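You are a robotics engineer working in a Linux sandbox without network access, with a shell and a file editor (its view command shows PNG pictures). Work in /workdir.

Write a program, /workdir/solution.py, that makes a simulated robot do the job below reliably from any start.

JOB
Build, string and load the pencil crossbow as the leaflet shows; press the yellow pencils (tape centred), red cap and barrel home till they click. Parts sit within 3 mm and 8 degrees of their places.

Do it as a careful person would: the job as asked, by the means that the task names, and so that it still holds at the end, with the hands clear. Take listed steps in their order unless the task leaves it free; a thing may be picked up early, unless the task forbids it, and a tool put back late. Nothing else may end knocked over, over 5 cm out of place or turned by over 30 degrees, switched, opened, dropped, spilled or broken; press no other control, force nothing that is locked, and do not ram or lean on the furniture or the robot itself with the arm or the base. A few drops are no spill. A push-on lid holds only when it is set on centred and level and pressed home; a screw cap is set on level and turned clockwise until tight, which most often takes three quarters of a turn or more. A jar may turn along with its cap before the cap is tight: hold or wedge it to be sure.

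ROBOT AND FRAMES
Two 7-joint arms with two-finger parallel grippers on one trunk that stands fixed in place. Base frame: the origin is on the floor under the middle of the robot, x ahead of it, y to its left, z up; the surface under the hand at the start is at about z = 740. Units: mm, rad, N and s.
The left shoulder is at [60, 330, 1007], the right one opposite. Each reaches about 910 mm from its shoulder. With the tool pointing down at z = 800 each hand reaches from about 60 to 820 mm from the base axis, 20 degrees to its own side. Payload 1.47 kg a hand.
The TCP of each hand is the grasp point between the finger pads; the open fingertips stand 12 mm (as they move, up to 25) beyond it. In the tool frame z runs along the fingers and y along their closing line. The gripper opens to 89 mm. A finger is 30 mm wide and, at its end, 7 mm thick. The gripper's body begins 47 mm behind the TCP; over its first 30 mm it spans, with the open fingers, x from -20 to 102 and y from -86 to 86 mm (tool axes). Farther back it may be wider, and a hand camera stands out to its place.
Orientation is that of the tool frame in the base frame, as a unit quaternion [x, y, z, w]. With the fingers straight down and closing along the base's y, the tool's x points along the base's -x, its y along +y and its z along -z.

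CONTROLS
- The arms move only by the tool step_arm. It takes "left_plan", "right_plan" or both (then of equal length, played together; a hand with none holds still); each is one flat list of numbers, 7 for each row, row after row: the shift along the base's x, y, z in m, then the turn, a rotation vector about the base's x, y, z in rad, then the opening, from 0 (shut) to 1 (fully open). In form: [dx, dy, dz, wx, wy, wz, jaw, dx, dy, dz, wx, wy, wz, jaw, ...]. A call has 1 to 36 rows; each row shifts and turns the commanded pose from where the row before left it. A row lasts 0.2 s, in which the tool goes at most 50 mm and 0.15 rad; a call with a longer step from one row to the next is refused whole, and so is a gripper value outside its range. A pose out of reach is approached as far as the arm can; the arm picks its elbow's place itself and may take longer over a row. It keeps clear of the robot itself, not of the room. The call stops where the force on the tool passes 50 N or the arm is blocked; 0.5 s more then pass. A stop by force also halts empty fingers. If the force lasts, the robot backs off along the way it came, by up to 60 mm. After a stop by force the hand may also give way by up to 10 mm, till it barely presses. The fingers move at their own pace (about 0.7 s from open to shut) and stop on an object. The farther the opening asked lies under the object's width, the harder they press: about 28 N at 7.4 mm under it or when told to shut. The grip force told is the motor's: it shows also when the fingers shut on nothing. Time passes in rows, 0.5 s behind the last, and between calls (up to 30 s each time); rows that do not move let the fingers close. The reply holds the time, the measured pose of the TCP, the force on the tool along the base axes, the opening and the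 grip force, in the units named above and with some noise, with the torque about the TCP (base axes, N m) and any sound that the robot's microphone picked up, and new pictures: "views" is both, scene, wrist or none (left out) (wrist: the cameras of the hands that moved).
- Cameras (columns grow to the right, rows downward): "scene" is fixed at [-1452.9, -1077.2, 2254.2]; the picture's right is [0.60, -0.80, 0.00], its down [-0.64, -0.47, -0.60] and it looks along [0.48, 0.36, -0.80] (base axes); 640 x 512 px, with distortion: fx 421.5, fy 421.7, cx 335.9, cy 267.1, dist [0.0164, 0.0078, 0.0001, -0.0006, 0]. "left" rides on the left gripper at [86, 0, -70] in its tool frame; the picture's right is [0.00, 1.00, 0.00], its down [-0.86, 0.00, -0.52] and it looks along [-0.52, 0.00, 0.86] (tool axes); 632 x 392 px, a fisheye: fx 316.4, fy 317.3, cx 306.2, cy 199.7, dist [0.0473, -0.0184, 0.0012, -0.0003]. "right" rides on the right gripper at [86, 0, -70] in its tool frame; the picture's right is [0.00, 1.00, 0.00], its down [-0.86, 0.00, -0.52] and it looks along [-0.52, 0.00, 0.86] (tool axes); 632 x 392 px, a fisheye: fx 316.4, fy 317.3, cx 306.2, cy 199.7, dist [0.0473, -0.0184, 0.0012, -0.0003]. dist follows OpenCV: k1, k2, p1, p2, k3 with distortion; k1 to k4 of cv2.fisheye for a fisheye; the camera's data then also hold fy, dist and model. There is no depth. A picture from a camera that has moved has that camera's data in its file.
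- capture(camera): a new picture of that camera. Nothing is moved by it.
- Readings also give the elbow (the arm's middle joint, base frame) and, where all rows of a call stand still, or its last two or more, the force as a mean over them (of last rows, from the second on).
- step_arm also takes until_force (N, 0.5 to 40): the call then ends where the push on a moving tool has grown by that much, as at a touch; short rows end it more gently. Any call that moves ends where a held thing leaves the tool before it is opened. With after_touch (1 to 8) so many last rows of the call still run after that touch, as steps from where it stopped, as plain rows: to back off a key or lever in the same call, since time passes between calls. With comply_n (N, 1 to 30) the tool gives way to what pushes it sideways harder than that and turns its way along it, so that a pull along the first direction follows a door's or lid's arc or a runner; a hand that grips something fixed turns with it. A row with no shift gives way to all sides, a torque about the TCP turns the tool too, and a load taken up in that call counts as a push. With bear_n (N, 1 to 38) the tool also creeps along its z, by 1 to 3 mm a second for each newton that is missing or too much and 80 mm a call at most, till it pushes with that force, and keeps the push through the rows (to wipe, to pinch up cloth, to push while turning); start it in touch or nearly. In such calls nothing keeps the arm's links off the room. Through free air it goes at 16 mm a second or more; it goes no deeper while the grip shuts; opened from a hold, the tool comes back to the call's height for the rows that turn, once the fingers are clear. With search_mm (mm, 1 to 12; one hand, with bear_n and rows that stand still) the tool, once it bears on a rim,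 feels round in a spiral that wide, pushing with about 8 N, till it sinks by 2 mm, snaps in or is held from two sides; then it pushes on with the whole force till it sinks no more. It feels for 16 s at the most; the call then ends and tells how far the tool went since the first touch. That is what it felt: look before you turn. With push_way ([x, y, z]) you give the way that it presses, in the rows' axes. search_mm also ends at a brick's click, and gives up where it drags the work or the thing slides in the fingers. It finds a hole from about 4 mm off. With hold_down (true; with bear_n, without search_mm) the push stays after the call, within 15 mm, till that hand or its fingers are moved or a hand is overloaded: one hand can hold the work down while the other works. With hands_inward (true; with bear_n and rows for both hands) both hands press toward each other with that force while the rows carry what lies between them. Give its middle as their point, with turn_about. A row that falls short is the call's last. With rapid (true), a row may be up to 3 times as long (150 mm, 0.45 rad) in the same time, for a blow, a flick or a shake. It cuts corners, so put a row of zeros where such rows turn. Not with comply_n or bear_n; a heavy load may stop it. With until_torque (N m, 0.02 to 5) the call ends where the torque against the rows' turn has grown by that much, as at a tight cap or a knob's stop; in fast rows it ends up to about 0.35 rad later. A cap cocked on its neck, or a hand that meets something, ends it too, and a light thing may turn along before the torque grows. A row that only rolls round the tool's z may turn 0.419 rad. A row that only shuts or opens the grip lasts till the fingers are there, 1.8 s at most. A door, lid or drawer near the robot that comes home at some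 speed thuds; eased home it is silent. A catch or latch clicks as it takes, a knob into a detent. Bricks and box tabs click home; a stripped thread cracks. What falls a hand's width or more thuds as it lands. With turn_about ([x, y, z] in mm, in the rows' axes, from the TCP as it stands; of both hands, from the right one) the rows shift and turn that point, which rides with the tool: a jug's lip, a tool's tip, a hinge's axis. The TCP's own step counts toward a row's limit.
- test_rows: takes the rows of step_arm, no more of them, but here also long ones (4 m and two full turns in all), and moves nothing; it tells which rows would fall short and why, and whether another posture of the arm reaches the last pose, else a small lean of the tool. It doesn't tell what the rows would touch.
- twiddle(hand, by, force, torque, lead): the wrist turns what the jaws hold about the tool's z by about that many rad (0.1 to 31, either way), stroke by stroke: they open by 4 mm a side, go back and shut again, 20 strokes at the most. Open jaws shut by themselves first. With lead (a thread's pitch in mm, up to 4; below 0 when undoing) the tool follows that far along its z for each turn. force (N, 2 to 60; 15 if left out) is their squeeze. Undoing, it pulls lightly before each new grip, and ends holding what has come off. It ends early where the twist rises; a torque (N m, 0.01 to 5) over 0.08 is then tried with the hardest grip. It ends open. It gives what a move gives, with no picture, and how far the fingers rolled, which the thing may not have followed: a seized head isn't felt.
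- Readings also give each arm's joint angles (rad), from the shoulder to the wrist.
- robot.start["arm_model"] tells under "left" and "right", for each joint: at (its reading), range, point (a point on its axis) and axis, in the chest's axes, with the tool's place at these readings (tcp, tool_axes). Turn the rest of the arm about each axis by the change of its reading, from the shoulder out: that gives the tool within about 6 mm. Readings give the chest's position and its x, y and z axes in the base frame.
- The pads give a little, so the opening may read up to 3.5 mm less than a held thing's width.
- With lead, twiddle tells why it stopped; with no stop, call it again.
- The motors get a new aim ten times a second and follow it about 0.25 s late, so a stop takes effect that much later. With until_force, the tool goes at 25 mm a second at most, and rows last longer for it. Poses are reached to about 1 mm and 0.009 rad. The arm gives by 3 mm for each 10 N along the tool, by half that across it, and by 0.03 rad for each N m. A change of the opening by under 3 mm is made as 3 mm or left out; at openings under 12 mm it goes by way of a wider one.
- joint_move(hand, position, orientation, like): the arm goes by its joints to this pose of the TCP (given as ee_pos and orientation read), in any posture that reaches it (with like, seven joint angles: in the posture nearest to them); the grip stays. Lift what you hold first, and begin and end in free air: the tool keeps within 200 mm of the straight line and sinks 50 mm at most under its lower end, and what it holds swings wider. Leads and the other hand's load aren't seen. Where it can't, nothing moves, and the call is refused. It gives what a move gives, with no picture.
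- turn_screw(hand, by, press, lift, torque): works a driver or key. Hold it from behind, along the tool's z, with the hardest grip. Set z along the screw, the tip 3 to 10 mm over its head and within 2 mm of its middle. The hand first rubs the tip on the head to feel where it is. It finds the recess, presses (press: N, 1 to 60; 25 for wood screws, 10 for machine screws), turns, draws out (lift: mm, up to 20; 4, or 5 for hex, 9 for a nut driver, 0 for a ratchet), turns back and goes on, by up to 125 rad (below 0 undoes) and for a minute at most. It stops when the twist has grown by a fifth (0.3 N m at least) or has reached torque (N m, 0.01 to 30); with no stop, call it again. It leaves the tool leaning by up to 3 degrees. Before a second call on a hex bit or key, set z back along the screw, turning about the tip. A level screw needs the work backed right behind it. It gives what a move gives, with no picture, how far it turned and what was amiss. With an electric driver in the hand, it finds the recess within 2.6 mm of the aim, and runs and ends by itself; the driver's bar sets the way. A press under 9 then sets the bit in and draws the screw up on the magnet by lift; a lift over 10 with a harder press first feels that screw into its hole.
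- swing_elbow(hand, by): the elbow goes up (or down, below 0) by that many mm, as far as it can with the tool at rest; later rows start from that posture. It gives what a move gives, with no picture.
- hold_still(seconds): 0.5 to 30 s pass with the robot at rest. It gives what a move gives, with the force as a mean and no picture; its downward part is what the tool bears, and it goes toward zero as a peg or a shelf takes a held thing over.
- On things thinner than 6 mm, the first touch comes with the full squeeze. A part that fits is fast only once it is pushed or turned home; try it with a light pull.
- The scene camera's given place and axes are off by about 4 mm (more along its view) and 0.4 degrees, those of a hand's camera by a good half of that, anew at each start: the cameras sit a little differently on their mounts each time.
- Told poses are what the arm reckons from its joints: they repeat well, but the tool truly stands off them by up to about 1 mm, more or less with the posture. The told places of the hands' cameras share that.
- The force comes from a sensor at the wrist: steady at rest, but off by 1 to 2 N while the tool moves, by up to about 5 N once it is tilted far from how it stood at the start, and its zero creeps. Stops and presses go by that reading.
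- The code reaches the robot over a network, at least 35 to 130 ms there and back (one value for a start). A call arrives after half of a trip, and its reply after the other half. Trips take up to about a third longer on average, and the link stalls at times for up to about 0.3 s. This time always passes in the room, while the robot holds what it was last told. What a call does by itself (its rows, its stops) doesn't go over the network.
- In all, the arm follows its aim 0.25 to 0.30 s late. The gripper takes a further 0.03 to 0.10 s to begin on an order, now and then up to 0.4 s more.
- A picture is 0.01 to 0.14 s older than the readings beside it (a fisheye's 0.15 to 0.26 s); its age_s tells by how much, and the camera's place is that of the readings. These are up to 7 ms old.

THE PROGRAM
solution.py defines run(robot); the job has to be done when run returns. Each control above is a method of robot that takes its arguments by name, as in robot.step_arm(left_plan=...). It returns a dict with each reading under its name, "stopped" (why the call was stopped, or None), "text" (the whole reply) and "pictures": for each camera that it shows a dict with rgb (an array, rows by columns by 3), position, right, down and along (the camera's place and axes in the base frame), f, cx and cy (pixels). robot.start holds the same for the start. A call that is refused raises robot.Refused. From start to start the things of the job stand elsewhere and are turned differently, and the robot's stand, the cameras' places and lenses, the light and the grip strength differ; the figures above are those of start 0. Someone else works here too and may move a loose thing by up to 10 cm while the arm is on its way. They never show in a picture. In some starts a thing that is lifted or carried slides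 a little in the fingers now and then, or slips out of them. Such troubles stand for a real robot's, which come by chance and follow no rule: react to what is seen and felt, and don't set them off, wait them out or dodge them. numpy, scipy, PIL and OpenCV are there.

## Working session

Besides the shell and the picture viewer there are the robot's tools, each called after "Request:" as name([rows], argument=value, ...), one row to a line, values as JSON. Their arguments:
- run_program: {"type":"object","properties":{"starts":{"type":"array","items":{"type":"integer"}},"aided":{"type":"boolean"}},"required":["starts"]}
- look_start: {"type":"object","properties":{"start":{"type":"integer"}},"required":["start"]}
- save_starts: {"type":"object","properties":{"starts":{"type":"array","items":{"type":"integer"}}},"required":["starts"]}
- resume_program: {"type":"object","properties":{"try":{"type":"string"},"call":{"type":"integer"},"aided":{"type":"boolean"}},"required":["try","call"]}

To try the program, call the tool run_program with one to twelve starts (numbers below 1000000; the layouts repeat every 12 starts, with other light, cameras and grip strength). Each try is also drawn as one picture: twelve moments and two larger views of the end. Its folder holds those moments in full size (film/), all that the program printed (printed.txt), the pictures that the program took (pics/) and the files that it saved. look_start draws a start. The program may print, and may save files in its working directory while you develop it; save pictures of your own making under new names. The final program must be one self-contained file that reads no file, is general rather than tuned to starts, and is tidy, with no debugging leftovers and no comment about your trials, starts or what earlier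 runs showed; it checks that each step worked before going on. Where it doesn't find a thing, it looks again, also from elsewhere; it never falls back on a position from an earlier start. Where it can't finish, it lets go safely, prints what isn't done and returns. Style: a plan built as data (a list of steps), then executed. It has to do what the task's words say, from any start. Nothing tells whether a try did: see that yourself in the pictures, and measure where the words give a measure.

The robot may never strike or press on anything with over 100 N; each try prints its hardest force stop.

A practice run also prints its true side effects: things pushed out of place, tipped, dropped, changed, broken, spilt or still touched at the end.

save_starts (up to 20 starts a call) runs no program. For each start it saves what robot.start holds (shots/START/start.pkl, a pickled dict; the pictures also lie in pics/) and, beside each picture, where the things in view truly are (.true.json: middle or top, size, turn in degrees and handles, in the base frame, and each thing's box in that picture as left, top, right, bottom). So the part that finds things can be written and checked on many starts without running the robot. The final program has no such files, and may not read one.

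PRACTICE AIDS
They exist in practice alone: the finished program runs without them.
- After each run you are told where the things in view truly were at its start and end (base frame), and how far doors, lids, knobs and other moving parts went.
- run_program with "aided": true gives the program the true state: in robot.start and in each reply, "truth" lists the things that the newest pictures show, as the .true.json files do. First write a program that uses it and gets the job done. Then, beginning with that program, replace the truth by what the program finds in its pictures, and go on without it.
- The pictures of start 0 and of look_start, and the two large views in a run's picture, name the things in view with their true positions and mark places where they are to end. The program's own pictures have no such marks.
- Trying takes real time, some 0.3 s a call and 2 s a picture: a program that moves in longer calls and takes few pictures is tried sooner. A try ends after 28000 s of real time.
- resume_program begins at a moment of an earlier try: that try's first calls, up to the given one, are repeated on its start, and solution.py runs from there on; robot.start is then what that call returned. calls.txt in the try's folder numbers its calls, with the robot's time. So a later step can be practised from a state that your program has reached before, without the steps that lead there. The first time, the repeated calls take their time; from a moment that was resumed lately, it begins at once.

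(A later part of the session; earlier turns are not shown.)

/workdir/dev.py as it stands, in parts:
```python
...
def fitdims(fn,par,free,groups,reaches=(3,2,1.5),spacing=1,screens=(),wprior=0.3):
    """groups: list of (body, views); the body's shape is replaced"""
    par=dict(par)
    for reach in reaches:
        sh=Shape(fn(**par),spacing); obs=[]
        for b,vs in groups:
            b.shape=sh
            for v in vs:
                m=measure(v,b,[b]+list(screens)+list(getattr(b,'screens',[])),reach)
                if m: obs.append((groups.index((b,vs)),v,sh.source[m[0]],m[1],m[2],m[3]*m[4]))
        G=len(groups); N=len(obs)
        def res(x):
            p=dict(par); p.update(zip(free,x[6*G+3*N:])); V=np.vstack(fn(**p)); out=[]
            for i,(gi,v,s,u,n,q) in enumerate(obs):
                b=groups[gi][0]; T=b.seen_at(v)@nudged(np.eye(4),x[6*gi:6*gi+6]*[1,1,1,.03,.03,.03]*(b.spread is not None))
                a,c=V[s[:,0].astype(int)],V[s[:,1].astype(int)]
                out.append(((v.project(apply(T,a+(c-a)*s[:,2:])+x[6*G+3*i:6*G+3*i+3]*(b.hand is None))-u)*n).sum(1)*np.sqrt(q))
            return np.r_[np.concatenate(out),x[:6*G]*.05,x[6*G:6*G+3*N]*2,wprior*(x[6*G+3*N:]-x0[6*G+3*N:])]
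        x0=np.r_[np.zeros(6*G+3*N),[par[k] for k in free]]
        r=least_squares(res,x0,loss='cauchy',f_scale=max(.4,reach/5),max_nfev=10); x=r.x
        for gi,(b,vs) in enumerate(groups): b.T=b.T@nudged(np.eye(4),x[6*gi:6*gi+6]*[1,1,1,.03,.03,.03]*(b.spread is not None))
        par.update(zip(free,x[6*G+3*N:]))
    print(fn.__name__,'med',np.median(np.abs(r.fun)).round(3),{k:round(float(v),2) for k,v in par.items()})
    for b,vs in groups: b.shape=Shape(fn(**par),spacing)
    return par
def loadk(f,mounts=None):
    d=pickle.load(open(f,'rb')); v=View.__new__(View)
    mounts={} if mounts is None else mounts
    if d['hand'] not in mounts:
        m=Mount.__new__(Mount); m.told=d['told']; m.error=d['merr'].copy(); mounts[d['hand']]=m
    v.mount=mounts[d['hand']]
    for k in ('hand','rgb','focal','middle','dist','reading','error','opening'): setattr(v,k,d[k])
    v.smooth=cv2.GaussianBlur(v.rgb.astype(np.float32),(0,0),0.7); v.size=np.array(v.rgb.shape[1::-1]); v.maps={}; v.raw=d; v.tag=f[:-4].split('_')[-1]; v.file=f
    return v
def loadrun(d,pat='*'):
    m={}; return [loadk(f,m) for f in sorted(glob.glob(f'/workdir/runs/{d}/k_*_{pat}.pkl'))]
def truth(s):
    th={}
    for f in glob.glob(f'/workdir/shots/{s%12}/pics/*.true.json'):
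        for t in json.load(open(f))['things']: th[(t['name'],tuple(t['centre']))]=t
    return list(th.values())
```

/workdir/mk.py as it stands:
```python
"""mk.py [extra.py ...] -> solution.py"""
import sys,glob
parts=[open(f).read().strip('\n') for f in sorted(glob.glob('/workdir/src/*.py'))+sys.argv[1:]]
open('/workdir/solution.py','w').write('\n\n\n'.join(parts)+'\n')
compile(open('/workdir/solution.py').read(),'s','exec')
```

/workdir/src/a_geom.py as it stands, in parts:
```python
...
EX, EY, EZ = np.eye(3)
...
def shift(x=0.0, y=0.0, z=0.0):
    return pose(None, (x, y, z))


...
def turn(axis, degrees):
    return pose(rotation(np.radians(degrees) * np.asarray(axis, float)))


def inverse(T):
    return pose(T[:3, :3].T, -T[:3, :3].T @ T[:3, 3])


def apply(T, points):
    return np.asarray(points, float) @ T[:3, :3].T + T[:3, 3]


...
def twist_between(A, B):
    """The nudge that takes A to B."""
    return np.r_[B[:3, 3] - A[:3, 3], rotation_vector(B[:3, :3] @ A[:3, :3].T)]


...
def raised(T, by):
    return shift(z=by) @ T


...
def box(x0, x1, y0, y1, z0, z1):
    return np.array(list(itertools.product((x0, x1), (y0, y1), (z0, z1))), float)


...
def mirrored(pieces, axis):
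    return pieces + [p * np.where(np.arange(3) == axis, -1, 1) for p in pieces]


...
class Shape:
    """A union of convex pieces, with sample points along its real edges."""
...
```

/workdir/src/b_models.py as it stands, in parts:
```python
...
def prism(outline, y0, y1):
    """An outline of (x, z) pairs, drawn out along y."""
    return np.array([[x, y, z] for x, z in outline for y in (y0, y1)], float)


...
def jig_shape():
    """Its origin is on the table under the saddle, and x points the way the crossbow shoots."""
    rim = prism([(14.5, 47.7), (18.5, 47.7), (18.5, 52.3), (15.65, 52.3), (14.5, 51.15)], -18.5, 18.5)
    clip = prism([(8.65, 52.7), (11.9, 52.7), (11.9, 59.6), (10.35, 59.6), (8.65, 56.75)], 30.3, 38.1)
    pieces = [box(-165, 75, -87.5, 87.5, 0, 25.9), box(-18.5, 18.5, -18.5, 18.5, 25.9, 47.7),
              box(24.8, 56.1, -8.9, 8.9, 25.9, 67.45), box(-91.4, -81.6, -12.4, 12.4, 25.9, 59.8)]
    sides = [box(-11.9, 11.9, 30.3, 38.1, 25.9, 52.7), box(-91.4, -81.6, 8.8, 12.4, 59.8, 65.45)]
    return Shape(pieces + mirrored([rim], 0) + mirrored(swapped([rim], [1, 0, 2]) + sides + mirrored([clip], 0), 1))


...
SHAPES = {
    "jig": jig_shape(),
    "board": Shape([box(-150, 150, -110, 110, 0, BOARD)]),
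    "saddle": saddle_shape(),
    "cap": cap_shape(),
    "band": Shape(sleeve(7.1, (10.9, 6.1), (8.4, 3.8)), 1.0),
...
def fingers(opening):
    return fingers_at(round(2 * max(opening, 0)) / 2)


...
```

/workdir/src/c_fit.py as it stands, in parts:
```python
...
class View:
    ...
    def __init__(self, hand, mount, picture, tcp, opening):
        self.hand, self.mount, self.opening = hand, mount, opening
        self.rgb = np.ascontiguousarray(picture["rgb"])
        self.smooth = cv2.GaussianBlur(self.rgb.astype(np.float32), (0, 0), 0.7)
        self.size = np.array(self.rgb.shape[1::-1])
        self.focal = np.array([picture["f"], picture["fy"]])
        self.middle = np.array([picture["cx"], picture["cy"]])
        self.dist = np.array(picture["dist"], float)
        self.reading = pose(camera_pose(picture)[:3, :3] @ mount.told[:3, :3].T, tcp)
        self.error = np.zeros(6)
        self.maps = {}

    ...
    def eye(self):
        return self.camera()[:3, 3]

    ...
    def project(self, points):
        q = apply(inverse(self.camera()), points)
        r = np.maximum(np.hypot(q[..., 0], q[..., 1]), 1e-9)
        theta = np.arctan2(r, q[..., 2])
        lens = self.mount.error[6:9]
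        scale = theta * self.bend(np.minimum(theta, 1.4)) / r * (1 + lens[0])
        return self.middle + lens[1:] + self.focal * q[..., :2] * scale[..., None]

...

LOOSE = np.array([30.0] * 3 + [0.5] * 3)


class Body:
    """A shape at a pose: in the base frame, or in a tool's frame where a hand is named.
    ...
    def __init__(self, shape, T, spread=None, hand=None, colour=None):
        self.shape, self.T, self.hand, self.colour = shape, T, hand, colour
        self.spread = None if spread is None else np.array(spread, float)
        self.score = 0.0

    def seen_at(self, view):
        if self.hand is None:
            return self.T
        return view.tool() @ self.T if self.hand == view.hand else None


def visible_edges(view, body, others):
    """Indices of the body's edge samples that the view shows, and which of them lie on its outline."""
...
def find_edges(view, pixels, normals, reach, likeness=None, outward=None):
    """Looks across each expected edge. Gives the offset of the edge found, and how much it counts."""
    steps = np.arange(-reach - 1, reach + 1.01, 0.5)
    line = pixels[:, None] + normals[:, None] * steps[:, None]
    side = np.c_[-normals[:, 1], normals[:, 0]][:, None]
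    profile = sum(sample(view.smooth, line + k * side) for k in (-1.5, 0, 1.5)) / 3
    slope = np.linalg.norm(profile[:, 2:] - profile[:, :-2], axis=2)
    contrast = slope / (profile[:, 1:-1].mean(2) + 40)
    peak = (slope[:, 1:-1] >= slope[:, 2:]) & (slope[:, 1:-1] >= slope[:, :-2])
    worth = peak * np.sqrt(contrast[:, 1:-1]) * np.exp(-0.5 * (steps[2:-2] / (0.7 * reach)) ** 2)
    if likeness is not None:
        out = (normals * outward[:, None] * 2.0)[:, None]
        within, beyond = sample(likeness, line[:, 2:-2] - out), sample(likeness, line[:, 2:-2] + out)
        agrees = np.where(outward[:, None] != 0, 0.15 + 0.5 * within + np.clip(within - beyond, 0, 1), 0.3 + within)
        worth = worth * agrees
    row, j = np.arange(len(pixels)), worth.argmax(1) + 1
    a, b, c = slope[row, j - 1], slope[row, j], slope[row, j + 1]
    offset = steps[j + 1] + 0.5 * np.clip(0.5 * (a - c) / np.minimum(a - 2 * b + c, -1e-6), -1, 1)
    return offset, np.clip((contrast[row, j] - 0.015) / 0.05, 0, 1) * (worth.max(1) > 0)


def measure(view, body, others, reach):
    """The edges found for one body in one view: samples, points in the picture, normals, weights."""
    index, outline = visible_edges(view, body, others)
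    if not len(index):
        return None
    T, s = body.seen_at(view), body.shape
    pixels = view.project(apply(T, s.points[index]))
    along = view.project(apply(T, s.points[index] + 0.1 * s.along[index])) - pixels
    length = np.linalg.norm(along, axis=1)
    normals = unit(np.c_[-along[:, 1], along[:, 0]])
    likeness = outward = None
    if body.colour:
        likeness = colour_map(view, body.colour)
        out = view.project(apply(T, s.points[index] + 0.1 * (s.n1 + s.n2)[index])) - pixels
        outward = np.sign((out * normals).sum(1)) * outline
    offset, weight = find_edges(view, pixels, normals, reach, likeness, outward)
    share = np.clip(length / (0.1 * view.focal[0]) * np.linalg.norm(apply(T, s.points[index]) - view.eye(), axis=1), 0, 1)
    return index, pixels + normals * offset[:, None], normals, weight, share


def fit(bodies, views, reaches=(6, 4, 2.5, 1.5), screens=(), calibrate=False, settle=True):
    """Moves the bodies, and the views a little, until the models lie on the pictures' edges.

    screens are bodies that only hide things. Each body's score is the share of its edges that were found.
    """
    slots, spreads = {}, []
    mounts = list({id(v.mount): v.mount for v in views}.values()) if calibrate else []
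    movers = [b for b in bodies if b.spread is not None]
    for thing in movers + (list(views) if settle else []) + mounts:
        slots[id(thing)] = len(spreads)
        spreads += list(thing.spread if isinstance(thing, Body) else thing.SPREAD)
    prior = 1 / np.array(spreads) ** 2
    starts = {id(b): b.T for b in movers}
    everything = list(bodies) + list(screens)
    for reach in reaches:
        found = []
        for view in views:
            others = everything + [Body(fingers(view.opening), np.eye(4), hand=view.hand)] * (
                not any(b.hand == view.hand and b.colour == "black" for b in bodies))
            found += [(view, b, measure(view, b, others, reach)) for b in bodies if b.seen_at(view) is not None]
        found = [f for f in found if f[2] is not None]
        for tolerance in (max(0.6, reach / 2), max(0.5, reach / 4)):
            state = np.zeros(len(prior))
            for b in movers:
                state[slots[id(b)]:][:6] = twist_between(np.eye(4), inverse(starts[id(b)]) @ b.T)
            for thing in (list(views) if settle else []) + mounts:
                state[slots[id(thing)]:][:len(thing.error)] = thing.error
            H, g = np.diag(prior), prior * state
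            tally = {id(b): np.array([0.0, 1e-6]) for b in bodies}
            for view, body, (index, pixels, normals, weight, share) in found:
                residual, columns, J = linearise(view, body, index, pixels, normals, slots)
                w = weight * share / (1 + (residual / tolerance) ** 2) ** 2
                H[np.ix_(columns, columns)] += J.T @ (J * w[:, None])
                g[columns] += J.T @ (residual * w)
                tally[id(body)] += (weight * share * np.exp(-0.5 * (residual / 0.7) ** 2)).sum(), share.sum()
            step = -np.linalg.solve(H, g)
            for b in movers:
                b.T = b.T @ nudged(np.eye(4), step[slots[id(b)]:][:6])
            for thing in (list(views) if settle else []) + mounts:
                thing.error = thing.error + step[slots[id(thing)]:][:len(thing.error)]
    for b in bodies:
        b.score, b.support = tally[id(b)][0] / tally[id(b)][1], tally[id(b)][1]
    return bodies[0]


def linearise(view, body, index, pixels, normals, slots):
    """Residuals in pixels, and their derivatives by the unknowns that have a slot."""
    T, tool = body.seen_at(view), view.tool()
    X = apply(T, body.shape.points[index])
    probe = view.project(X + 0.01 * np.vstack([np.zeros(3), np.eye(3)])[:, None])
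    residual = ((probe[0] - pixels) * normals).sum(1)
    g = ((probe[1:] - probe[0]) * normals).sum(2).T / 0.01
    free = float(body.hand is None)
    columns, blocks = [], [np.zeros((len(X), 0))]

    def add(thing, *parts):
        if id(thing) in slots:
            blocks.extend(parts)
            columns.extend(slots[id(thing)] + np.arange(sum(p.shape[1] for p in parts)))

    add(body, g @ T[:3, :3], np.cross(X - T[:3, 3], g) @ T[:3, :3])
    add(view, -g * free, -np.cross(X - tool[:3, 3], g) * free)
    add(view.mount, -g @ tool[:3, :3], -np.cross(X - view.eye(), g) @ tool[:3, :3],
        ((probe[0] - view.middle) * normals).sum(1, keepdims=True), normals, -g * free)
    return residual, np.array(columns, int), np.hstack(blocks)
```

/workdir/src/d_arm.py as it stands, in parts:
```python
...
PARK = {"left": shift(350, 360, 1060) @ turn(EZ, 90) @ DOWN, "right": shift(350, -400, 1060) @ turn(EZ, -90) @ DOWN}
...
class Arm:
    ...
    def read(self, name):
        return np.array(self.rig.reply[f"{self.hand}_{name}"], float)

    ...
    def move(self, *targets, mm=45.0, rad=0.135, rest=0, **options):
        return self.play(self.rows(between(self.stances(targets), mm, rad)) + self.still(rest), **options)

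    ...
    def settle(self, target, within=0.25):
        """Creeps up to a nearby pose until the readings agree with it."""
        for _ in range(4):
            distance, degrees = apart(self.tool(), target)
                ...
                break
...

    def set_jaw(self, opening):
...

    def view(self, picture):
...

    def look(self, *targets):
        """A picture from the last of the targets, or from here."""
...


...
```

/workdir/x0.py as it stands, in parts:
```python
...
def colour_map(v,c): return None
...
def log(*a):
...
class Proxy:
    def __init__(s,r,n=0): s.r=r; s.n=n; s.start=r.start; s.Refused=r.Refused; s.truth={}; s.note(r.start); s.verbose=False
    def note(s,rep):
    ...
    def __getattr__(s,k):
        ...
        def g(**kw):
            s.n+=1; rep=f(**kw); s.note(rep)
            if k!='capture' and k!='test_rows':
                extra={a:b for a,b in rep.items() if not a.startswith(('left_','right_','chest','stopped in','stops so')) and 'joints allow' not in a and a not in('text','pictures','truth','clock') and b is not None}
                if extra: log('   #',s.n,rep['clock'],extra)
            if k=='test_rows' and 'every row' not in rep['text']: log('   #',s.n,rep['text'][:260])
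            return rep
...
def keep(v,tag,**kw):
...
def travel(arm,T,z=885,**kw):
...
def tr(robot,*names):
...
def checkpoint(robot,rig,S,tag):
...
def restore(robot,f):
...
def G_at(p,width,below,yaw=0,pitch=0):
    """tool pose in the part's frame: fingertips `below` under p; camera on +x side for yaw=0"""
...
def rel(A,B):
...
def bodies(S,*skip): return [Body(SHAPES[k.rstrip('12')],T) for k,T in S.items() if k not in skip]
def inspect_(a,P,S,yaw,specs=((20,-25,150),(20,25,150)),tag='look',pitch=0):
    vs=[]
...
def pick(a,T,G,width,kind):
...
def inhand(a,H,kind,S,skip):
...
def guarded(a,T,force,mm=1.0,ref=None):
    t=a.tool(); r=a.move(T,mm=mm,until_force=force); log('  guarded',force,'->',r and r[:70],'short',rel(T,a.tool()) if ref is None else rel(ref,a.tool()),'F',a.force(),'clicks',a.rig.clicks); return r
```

```bash
cd /workdir; cat runs/010*/log.txt | cut -c1-330
```

```text
jig [ 0.29 -0.22 -0.22 -0.    0.04 -0.08] 0.7967542883942251 [(array([ 0.16,  0.05, -0.14,  0.29,  0.03, -0.21]), np.float64(0.5736401356190708)), (array([ 0.66,  0.36, -0.21,  0.27, -0.04,  0.04]), np.float64(0.48449503612085515))] [-0.18 -1.78 -1.48  0.   -0.   -0.   -0.01 -1.45 -0.86 -0.1   0.28  0.29] [ 1.95  1.65 -0.8   0. 
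saddle [ 0.77 -0.62 -1.04  0.16 -0.08  0.02]
pick saddle opening 28.1 grip 28.1 force [ 0.   0.5 -0.2] [-0.03  0.26  0.19  0.01  0.22  0.1 ]
inhand saddle [-1.51 -0.17 -0.18  0.03 -0.55 -0.43] score 0.76 0.76 view err [-0.11 -0.49 -0.62] [-0.13  0.07  0.05] opening 28.1
   # 51 71.1 {'stopped': "stopped in row 10 (right hand): the force on the tool changed by as much as was asked; the commanded pose now lies on the row's line, as far along as the tool got"}
  guarded 4 -> stopped in row 10 (right hand): the force on the tool changed by as mu short [-0.54  0.17 -3.42 -0.31  0.22 -0.51] F [-0.4  0.8  0. ] clicks 0
placed [-1.23 -0.25 -0.94 -0.41  0.55 -0.21] 0.7779497821589819
      truth cross saddle [388.0, 140.0, 798.0] -94.0 0 {}
yellow1 [ 0.27  0.19 -0.76  0.   -0.06 -0.48] 0.77
yellow2 [ 0.54  0.43 -0.49  0.   -0.08 -0.51] 0.7
green1 [ 0.77 -0.49 -0.75 -0.   -0.04 -0.36] 0.79
green2 [ 0.6  -0.21 -0.79  0.   -0.01 -0.43] 0.75
barrel [ 1.05 -1.02 -0.38  0.   -0.05 -0.47] 0.88
dart [-0.06  0.54 -0.44 -0.    0.42 -0.33] 0.76
CHECKPOINT saddle call 63 clock 87.4
pick yellow1 opening 8.0 grip 27.9 force [ 0.2  0.1 -0.1] [ 0.51  0.85  0.3  -0.   -0.06  0.38]
inhand yellow [ 0.1   0.21 -1.24  0.01  1.29  0.24] score 0.43 0.79 view err [-0.38 -0.28  0.16] [-0.01  0.09 -0.03] opening 8.0
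  guarded 2 -> None short [ 0.26 -1.51  0.97 -0.1   0.15  0.35] F [-0.1  0.7  0.7] clicks 0
placed [ 0.68  0.07  0.45 -0.    0.05 -0.06] 0.7285116975379532
      truth taped pencil [382.0, 537.0, 765.0] -88.0 0 {}
      truth taped pencil [388.0, 135.0, 797.0] -94.0 0 {}
CHECKPOINT yellow1laid call 93 clock 118.0
   # 102 130.9 {'stopped': "stopped in row 10 (left hand): the force on the tool changed by as much as was asked; the commanded pose now lies on the row's line, as far along as the tool got"}
  guarded 2 -> stopped in row 10 (left hand): the force on the tool changed by as muc short [-0.   -0.11 -1.21  0.08 -0.13  0.13] F [0.  0.2 0.4] clicks 0
   # 103 132.5 {'stopped': "stopped in row 5 (left hand): the force on the tool changed by as much as was asked; the commanded pose now lies on the row's line, as far along as the tool got"}
  guarded 4 -> stopped in row 5 (left hand): the force on the tool changed by as much short [-0.08  0.19 -1.11  0.08 -0.13  0.13] F [-0.1  0.2  0.5] clicks 0
   # 104 134.3 {'stopped': "stopped in row 6 (left hand): the force on the tool changed by as much as was asked; the commanded pose now lies on the row's line, as far along as the tool got"}
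  guarded 6 -> stopped in row 6 (left hand): the force on the tool changed by as much short [-0.07  0.39 -1.11 -0.01 -0.2   0.06] F [ 0.1 -0.2  0.5] clicks 0
   # 105 136.5 {'stopped': "stopped in row 8 (left hand): the force on the tool changed by as much as was asked; the commanded pose now lies on the row's line, as far along as the tool got"}
  guarded 8 -> stopped in row 8 (left hand): the force on the tool changed by as much short [-0.08  0.29 -1.11 -0.01 -0.2   0.06] F [ 0.1 -0.1  0.6] clicks 0
   # 106 138.7 {'stopped': "stopped in row 8 (left hand): the force on the tool changed by as much as was asked; the commanded pose now lies on the row's line, as far along as the tool got", 'heard': 'snap'}
  guarded 8 -> stopped in row 8 (left hand): the force on the tool changed by as much short [ 0.   -0.02 -1.21  0.08 -0.13  0.13] F [0.  0.4 0.4] clicks 0
pressed [ 0.47  0.08  0.67 -0.    0.02 -0.06] 0.7266056909399824
      truth crossbow jig [391.0, 184.0, 774.0] -94.0 0 {}
      truth taped pencil [382.0, 537.0, 765.0] -88.0 0 {}
      truth taped pencil [387.0, 135.0, 797.0] -94.0 0 {}
CHECKPOINT yellow1 call 113 clock 145.8
pick yellow2 opening 8.0 grip 27.7 force [0.  0.2 0.5] [0.18 0.12 0.84 0.22 0.15 0.  ]
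inhand yellow [ 0.14 -0.17  2.04 -0.07 -1.49 -0.04] score 0.61 0.79 view err [-0.42 -0.08  0.5 ] [ 0.03  0.07 -0.  ] opening 8.0
   # 134 170.1 {'stopped': "stopped in row 5 (left hand): the force on the tool changed by as much as was asked; the commanded pose now lies on the row's line, as far along as the tool got"}
  guarded 2 -> stopped in row 5 (left hand): the force on the tool changed by as much short [ 0.04  0.   -9.12 -0.04  0.07 -0.14] F [0.1 0.2 0.3] clicks 0
placed [-0.05  0.16  0.42 -0.    0.06  0.17] 0.6754795318987679
      truth taped pencil [388.0, 144.0, 797.0] -94.0 0 {}
      truth taped pencil [387.0, 135.0, 797.0] -94.0 0 {}
CHECKPOINT yellow2laid call 143 clock 176.6
   # 152 189.1 {'stopped': "stopped in row 11 (left hand): the force on the tool changed by as much as was asked; the commanded pose now lies on the row's line, as far along as the tool got"}
  guarded 2 -> stopped in row 11 (left hand): the force on the tool changed by as muc short [ 0.52  0.15 -1.31  0.08  0.04  0.22] F [0.  0.  0.2] clicks 0
   # 153 190.6 {'stopped': "stopped in row 5 (left hand): the force on the tool changed by as much as was asked; the commanded pose now lies on the row's line, as far along as the tool got"}
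  guarded 4 -> stopped in row 5 (left hand): the force on the tool changed by as much short [ 0.43  0.36 -1.31  0.08  0.04  0.22] F [0.  0.1 0.4] clicks 0
   # 154 192.4 {'stopped': "stopped in row 6 (left hand): the force on the tool changed by as much as was asked; the commanded pose now lies on the row's line, as far along as the tool got"}
  guarded 6 -> stopped in row 6 (left hand): the force on the tool changed by as much short [ 0.52  0.15 -1.31  0.08  0.04  0.22] F [0.2 0.1 0.3] clicks 0
   # 155 194.5 {'stopped': "stopped in row 8 (left hand): the force on the tool changed by as much as was asked; the commanded pose now lies on the row's line, as far along as the tool got"}
  guarded 8 -> stopped in row 8 (left hand): the force on the tool changed by as much short [ 0.44  0.46 -1.31  0.01  0.12 -0.19] F [0.2 0.1 0.2] clicks 0
   # 156 196.6 {'stopped': "stopped in row 8 (left hand): the force on the tool changed by as much as was asked; the commanded pose now lies on the row's line, as far along as the tool got"}
  guarded 8 -> stopped in row 8 (left hand): the force on the tool changed by as much short [ 0.78 -0.37 -1.51  0.08  0.04 -0.19] F [-0.8  0.4  1.6] clicks 0
pressed [-0.08  0.13  0.4  -0.    0.03  0.09] 0.6543012149650572
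      truth crossbow jig [391.0, 184.0, 774.0] -94.0 0 {}
      truth taped pencil [388.0, 144.0, 797.0] -94.0 0 {}
      truth taped pencil [387.0, 135.0, 797.0] -94.0 0 {}
CHECKPOINT yellow2 call 163 clock 204.1
real 177.345685005188 sim 204.1 calls 163
```

```bash
cd /workdir; cat > q.py <<'E'
from dev import *
import dev
dev.colour_map=lambda v,c:None
def outline_bias(b,vs,screens=()):
    out=[]
    for v in vs:
        idx,ol=visible_edges(v,b,[b,Body(fingers(v.opening),np.eye(4),hand=v.hand)]+list(screens))
        m=measure(v,b,[b,Body(fingers(v.opening),np.eye(4),hand=v.hand)]+list(screens),1.5)
        T=b.seen_at(v); s=b.shape; px=v.project(apply(T,s.points[idx])); o=v.project(apply(T,s.points[idx]+.1*(s.n1+s.n2)[idx]))-px
        sg=np.sign((o*m[2]).sum(1))*ol; d=((m[1]-px)*m[2]).sum(1)*sg
        out.append(np.median(d[(sg!=0)&(m[3]>.8)]))
    return np.array(out)
for s in (0,1,4,8,9):
  for g in (1,1.6,2.2):
    vs=loadrun(f'008_start{s}')
    for v in vs: v.smooth=cv2.GaussianBlur(((v.rgb/255.)**g*255).astype(np.float32),(0,0),.7)
    th=truth(s); t=[t for t in th if 'jig' in t['name']][0]
    j=Body(SHAPES['jig'],shift(*t['centre'][:2],740)@turn(EZ,t['yaw'])@shift(45),[30,30,.3,.001,.001,.5]); jv=[v for v in vs if v.tag=='jig']
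    fit([j],jv,(10,8,6,4,3,2,1.5),calibrate=True)
    t=[t for t in th if 'saddle' in t['name']][0]; sv=[v for v in vs if v.tag=='saddle']
    b=Body(SHAPES['saddle'],shift(*t['centre'])@turn(EZ,t['yaw'])@shift(z=-10),LOOSE); fit([b],sv,(10,8,6,4,3,2,1.5))
    t=[t for t in th if 'barrel' in t['name']][0]; rv=[v for v in vs if v.tag=='rack']
    c=Body(SHAPES['barrel'],shift(*t['centre'])@turn(EZ,t['yaw']),[30,30,30,.001,.1,.1]); fit([c],rv,(10,8,6,4,3,2,1.5))
    print(s,g,'jig',round(j.score,2),outline_bias(j,jv).mean().round(2),'saddle',round(b.score,2),outline_bias(b,sv),b.T[2,3].round(2),'barrel',outline_bias(c,rv),c.T[2,3].round(2))
E
python q.py 2>&1 | grep -v Warn
```

```text
0 1 jig 0.8 -0.04 saddle 0.79 [-0.1  -0.14 -0.22] 739.26 barrel [-0.03 -0.12] 765.93
0 1.6 jig 0.8 -0.0 saddle 0.79 [-0.05 -0.09 -0.15] 739.38 barrel [0.08 0.04] 766.17
0 2.2 jig 0.78 0.03 saddle 0.78 [ 0.   -0.05 -0.08] 739.48 barrel [0.15 0.19] 766.43
1 1 jig 0.78 -0.06 saddle 0.75 [-0.09 -0.19 -0.2 ] 748.08 barrel [-0.04 -0.13] 765.5
1 1.6 jig 0.79 -0.02 saddle 0.75 [-0.03 -0.15 -0.1 ] 748.08 barrel [0.09 0.03] 765.63
1 2.2 jig 0.77 0.01 saddle 0.73 [ 0.05 -0.12 -0.06] 748.11 barrel [0.2  0.17] 765.79
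4 1 jig 0.68 -0.05 saddle 0.28 [-0.2  -0.21 -0.45] 747.59 barrel [-0.14 -0.13] 766.42
4 1.6 jig 0.69 -0.03 saddle 0.3 [-0.18 -0.2  -0.49] 747.35 barrel [0.01 0.07] 766.65
4 2.2 jig 0.68 -0.0 saddle 0.3 [-0.06 -0.02 -0.19] 747.8 barrel [0.14 0.18] 766.82
8 1 jig 0.78 -0.05 saddle 0.28 [ 0.07 -0.2   0.15] 747.4 barrel [-0.07 -0.19] 765.36
8 1.6 jig 0.79 -0.0 saddle 0.3 [ 0.   -0.18  0.29] 747.25 barrel [ 0.07 -0.04] 765.56
8 2.2 jig 0.77 0.04 saddle 0.27 [ 0.14 -0.06 -0.06] 747.14 barrel [0.16 0.13] 765.83
9 1 jig 0.77 -0.06 saddle 0.78 [-0.18 -0.06 -0.11] 738.62 barrel [-0.04 -0.01] 764.35
9 1.6 jig 0.79 -0.01 saddle 0.79 [-0.06  0.05 -0.03] 738.7 barrel [0.08 0.15] 764.64
9 2.2 jig 0.77 0.02 saddle 0.78 [ 0.    0.11 -0.  ] 738.87 barrel [0.17 0.24] 764.85
```

```bash
cd /workdir; python - <<'E'
s=open('src/c_fit.py').read()
s=s.replace('''        self.smooth = cv2.GaussianBlur(self.rgb.astype(np.float32), (0, 0), 0.7)''','''        self.smooth = cv2.GaussianBlur(255 * (self.rgb.astype(np.float32) / 255) ** 1.6, (0, 0), 0.7)''')
s=s.replace("contrast = slope / (profile[:, 1:-1].mean(2) + 40)","contrast = 0.65 * slope / (profile[:, 1:-1].mean(2) + 20)")
s=s.replace('''    likeness = outward = None
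    if body.colour:
        likeness = colour_map(view, body.colour)
        out = view.project(apply(T, s.points[index] + 0.1 * (s.n1 + s.n2)[index])) - pixels
        outward = np.sign((out * normals).sum(1)) * outline
''','''    out = view.project(apply(T, s.points[index] + 0.1 * (s.n1 + s.n2)[index])) - pixels
    outward = np.sign((out * normals).sum(1)) * outline
    likeness = colour_map(view, body.colour) if body.colour else None
''')
s=s.replace("normals, weight, share\n","normals, outward, weight, share\n")
s=s.replace('''samples, points in the picture, normals, weights.''','''samples, points in the picture, normals, sides, weights.''')
s=s.replace('''        spreads += list(thing.spread if isinstance(thing, Body) else thing.SPREAD)''','''        spreads += list(thing.spread) + [BLUR_SPREAD] if isinstance(thing, Body) else list(thing.SPREAD)''')
s=s.replace('''                state[slots[id(b)]:][:6] = twist_between(np.eye(4), inverse(starts[id(b)]) @ b.T)''','''                state[slots[id(b)]:][:7] = np.r_[twist_between(np.eye(4), inverse(starts[id(b)]) @ b.T), b.swell]''')
s=s.replace('''(index, pixels, normals, weight, share) in found:
                residual, columns, J = linearise(view, body, index, pixels, normals, slots)''','''(index, pixels, normals, outward, weight, share) in found:
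                residual, columns, J = linearise(view, body, index, pixels, normals, outward, slots)''')
s=s.replace('''step[slots[id(b)]:][:6])
''','''step[slots[id(b)]:][:6])
                b.swell += step[slots[id(b)] + 6]
''')
s=s.replace("def linearise(view, body, index, pixels, normals, slots)","def linearise(view, body, index, pixels, normals, outward, slots)")
s=s.replace("residual = ((probe[0] - pixels) * normals).sum(1)","residual = ((probe[0] - pixels) * normals).sum(1) + body.swell * outward")
s=s.replace("np.cross(X - T[:3, 3], g) @ T[:3, :3])","np.cross(X - T[:3, 3], g) @ T[:3, :3], outward[:, None])")
s=s.replace("        self.score = 0.0\n","        self.score = self.support = self.swell = 0.0\n")
s=s.replace("LOOSE = np.array([30.0] * 3 + [0.5] * 3)\n","LOOSE = np.array([30.0] * 3 + [0.5] * 3)\nBLUR_SPREAD = 0.25  # pixels by which blur and shading may swell or shrink an outline\n")
open('src/c_fit.py','w').write(s)
s=open('src/b_models.py').read()
a=s.index('    rim = prism'); b=s.index('    return Shape(pieces + mirrored([rim]')
s=s[:a]+'''    rim = prism([(14.5, 48), (18.5, 48), (18.5, 52.5), (15.65, 52.5), (14.5, 51.35)], -18.5, 18.5)
    clip = prism([(8.65, 53), (11.9, 53), (11.9, 59.8), (10.35, 59.8), (8.65, 57)], 30.3, 38.1)
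    pieces = [box(-165, 75, -87.5, 87.5, 0, 26.1), box(-18.5, 18.5, -18.5, 18.5, 26.1, 48),
              box(24.8, 56.1, -8.9, 8.9, 26.1, 67.7), box(-91.4, -81.6, -12.4, 12.4, 26.1, 60)]
    sides = [box(-11.9, 11.9, 30.3, 38.1, 26.1, 53), box(-91.4, -81.6, 8.8, 12.4, 60, 65.7)]
'''+s[b:]
open('src/b_models.py','w').write(s)
s=open('dev.py').read()
s=s.replace("m[1],m[2],m[3]*m[4]","m[1],m[2],m[4]*m[5]").replace("cv2.GaussianBlur(v.rgb.astype(np.float32),(0,0),0.7)","cv2.GaussianBlur(255*(v.rgb.astype(np.float32)/255)**1.6,(0,0),0.7)")
open('dev.py','w').write(s)
E
cat > x1.py <<'E'
def run(robot):
    t0=time.time()
    robot=Proxy(robot); rig,S=restore(robot,'/workdir/runs/010_start0/cp_yellow2.pkl'); L,R=rig.arms['left'],rig.arms['right']
    J=S['jig']
    for k in ('saddle','yellow1','yellow2'): S[k]=raised(S[k],.3)
    ROD=[30,30,30,.001,.1,.1]
    def check(a,k,goal,yaw,P=None,sp=LOOSE):
        j=a.jaw; a.jaw=89
        v=inspect_(a,goal[:3,3] if P is None else P,S,yaw,tag='after'+k); b=fit([Body(SHAPES[k.rstrip('12')],goal,sp),Body(SHAPES['jig'],J)],v,screens=bodies(S,'jig',k)); log('placed',k,rel(goal,b.T),round(b.score,2)); S[k]=b.T
    def press(a,T,op,forces):
        a.jaw=op; travel(a,raised(T,10)); a.set_jaw(op); a.settle(raised(T,5)); c=robot.heard
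        for f in forces:
            guarded(a,raised(T,-15),f,mm=.8,ref=T)
            if robot.heard>c: break
        a.move(raised(T,30))
    press(L,J@G_at((0,0,60),38,0,yaw=180),38,(10,13,16,20,25))
    for k,y,below,drop in (('green1',4.2,5,0),('green2',-4.2,4,7.8)):
        H=pick(L,S[k],G_at((-15,0,0),8,below),8,k)
        goal=J@shift(-63.6,y,63.5)@turn(EZ,180)
        travel(L,raised(goal@inverse(H),25),rest=1); inhand(L,H,'green',S,k)
        T=goal@inverse(H); L.settle(raised(T,12)); guarded(L,raised(T,drop-1),2,ref=T); keep(L.look(),'low'); L.set_jaw(14); L.move(raised(T,40)); S[k]=goal
        check(L,k,goal,180,sp=ROD); tr(robot,'stock')
    travel(L,PARK['left'])
    checkpoint(robot,rig,S,'green')
    R.jaw=89
    v=inspect_(R,[551,-160,754],S,-60,((20,-25,150),(20,25,150),(42,0,150))); best=[]
    for a in (-15,0,15):
      for c in (-15,0,15):
        best.append(fit([Body(SHAPES['cap'],shift(551,-160,754)@turn(EZ,111)@turn(EY,a)@turn(EX,c)@shift(-19,0,-8),LOOSE)],v,(12,10,8,6,4,3,2),settle=False))
    b=max(best,key=lambda b:b.score); fit([b],v); log('cap',b.T,b.score); S['cap']=b.T
    H=pick(R,S['cap'],G_at((0,0,9.2),34.2,7,yaw=0),34.2,'cap')
    goal=J@shift(z=61.8)
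    travel(R,raised(goal@inverse(H),25),rest=1); H,_=inhand(R,H,'cap',S,'cap')
    T=goal@inverse(H); R.settle(raised(T,9)); 
    checkpoint(robot,rig,S,'capheld'); c=robot.heard
    for f in (2,5,10,15,20,25):
        guarded(R,raised(T,-12),f,ref=T)
        if robot.heard>c: break
    keep(R.look(),'low'); R.set_jaw(42); R.move(raised(T,40)); S['cap']=goal
    check(R,'cap',goal,-90); tr(robot,'cap','stock','taped','saddle')
    checkpoint(robot,rig,S,'cap')
    log('real',time.time()-t0,'sim',rig.reply['clock'],'calls',robot.n)
E
python - <<'E'
s=open('/workdir/x0.py').read()
s=s.replace("s.verbose=False","s.heard=0").replace("s.n+=1; rep=f(**kw); s.note(rep)","s.n+=1; rep=f(**kw); s.note(rep); s.heard+=bool(rep.get('heard'))")
s=s.replace("                if extra: log","                if 'by as much' in extra.get('stopped',''): del extra['stopped']\n                if extra: log").replace("r and r[:70]","r and r[:18]")
open('/workdir/x0.py','w').write(s)
E
python mk.py x0.py x1.py; tail -2 runs/010_start0/calls.txt
```

```text
162 204.1 s step_arm
163 204.2 s capture
```

Request:
resume_program(try="010_start0", call=163, aided=true)

```text
start 0: the program ran to its end; ended at 356 s after 115 calls; force stops 0; side effects: none; picture: runs/011_start0/film.png
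truly, at the start (base frame, mm): crossbow jig middle [391.0, 184.0, 774.0], turned -94.0 degrees; stock pencil middle [384.0, 457.0, 765.0], turned 2.0 degrees; stock pencil middle [385.0, 417.0, 765.0], turned 2.0 degrees; cross saddle middle [350.0, -267.0, 750.0], turned -61.0 degrees; wound band middle [530.0, 202.0, 746.0], turned -32.0 degrees; wound band middle [405.0, -88.0, 755.0], turned -90.0 degrees; banded clothes peg middle [334.0, -55.0, 763.0], turned 116.0 degrees; string tip middle [333.0, 24.0, 751.0], turned 16.0 degrees; string tip middle [350.0, -7.0, 763.0], turned 101.0 degrees; eraser-tipped dart middle [320.0, 375.0, 766.0], turned -178.0 degrees; taped pencil middle [382.0, 537.0, 765.0], turned -88.0 degrees; taped pencil middle [383.0, 497.0, 765.0], turned -88.0 degrees; cross cap middle [551.0, -160.0, 754.0], turned 111.0 degrees; short barrel middle [446.0, 378.0, 765.0], turned 2.0 degrees; clip board middle [400.0, -103.0, 750.0], turned -90.0 degrees; bowstring middle [327.0, 5.0, 753.0]
truly, at the end (base frame, mm): crossbow jig middle [391.0, 184.0, 774.0], turned -94.0 degrees; stock pencil middle [388.0, 203.0, 804.0], turned 86.0 degrees; stock pencil middle [396.0, 203.0, 804.0], turned 86.0 degrees; cross saddle middle [388.0, 140.0, 798.0], turned -94.0 degrees; wound band middle [530.0, 202.0, 746.0], turned -32.0 degrees; wound band middle [405.0, -88.0, 755.0], turned -90.0 degrees; banded clothes peg middle [334.0, -55.0, 763.0], turned 116.0 degrees; string tip middle [333.0, 24.0, 751.0], turned 16.0 degrees; string tip middle [350.0, -7.0, 763.0], turned 101.0 degrees; eraser-tipped dart middle [320.0, 375.0, 766.0], turned -178.0 degrees; taped pencil middle [388.0, 144.0, 797.0], turned -94.0 degrees; taped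 pencil middle [387.0, 135.0, 797.0], turned -94.0 degrees; cross cap middle [387.0, 121.0, 811.0], turned -94.0 degrees; short barrel middle [446.0, 378.0, 765.0], turned 2.0 degrees; bowstring middle [327.0, 5.0, 753.0]; clip board middle [400.0, -103.0, 750.0], turned -90.0 degrees
```

```bash
cd /workdir; cat runs/011*/log.txt | cut -c1-330
```

```text
  guarded 10 -> stopped in row 12  short [-0.1  -0.11 -1.11  0.24 -0.13  0.06] F [-0.7  0.2  1.2] clicks 0
  guarded 13 -> stopped in row 9 ( short [-0.08  0.29 -1.11 -0.07  0.2   0.06] F [-0.2  0.5  1.2] clicks 0
   # 174 222.7 {'heard': 'snap'}
  guarded 16 -> stopped in row 11  short [-0.07  0.39 -1.11 -0.07  0.2   0.06] F [-0.7  0.5  1.5] clicks 0
pick green1 opening 8.0 grip 28.3 force [0.2 0.2 0.3] [-0.19  0.42  0.08 -0.11 -0.16 -0.08]
inhand green [-0.02 -0.57  0.65  0.13  0.21 -0.01] score 0.65 0.68 view err [-0.02  0.16  0.32] [ 0.04 -0.01 -0.03] opening 8.0
  guarded 2 -> stopped in row 14  short [ 0.12 -0.28  0.67 -0.13  0.05  0.21] F [ 0.1 -0.1  0.2] clicks 0
placed green1 [-0.08 -0.23  0.39 -0.   -0.1  -0.2 ] 0.69
      truth stock pencil [384.0, 457.0, 765.0] 2.0 0 {}
      truth stock pencil [397.0, 202.0, 804.0] 86.0 0 {}
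pick green2 opening 8.0 grip 28.1 force [0.  0.  0.6] [ 0.01 -0.58  0.65 -0.35  0.22  0.08]
inhand green [-0.15  0.17  0.22  0.2   0.16 -0.09] score 0.65 0.7 view err [-0.04 -0.07  0.22] [ 0.03  0.01 -0.02] opening 8.0
  guarded 2 -> stopped in row 5 ( short [ 0.4  -0.18 -9.1   0.03 -0.08 -0.43] F [0.1 0.1 0.2] clicks 0
placed green2 [-0.11  0.11  0.61 -0.   -0.19  0.13] 0.74
      truth stock pencil [388.0, 203.0, 804.0] 86.0 0 {}
      truth stock pencil [396.0, 203.0, 804.0] 86.0 0 {}
CHECKPOINT green call 236 clock 295.9
cap [[  -0.36   -0.88    0.31  555.05]
 [   0.93   -0.34    0.11 -178.86]
 [   0.      0.33    0.94  746.25]
 [   0.      0.      0.      1.  ]] 0.7673169490413955
pick cap opening 34.6 grip 28.2 force [-0.3  0.3  0. ] [ 0.24  0.09  0.38  0.33 -0.08  0.03]
inhand cap [-0.37  0.13 -0.37  0.56 -0.02  0.  ] score 0.64 0.75 view err [0.03 0.   0.44] [-0.02  0.01  0.03] opening 34.6
CHECKPOINT capheld call 263 clock 328.2
  guarded 2 -> stopped in row 10  short [-0.17 -0.07 -1.3   0.24  0.3  -0.14] F [-0.3  0.4  0.6] clicks 0
  guarded 5 -> stopped in row 5 ( short [-0.25  0.14 -1.3   0.15  0.06  0.1 ] F [0.  0.2 0.8] clicks 0
  guarded 10 -> stopped in row 8 ( short [-0.89 -0.31 -1.3   0.15  0.06  0.03] F [-0.3 -0.2  1.6] clicks 0
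  guarded 15 -> stopped in row 13  short [-0.46  0.06 -1.3   0.06 -0.18  0.03] F [0.2 0.2 1.6] clicks 0
  guarded 20 -> stopped in row 14  short [-0.6  -0.44 -1.2  -0.26 -0.01  0.1 ] F [0.1 0.  2.3] clicks 0
  guarded 25 -> None short [-1.44 -1.08 -0.3  -0.1  -0.18  0.03] F [-3.8 -5.  21.1] clicks 0
placed cap [-0.49  0.57  1.67  0.42 -0.06 -0.06] 0.78
      truth stock pencil [388.0, 203.0, 804.0] 86.0 0 {}
      truth stock pencil [396.0, 203.0, 804.0] 86.0 0 {}
      truth cross saddle [388.0, 140.0, 798.0] -94.0 0 {}
      truth taped pencil [388.0, 144.0, 797.0] -94.0 0 {}
      truth taped pencil [387.0, 135.0, 797.0] -94.0 0 {}
      truth cross cap [387.0, 121.0, 811.0] -94.0 0 {}
CHECKPOINT cap call 278 clock 355.9
real 199.17279148101807 sim 355.9 calls 278
```

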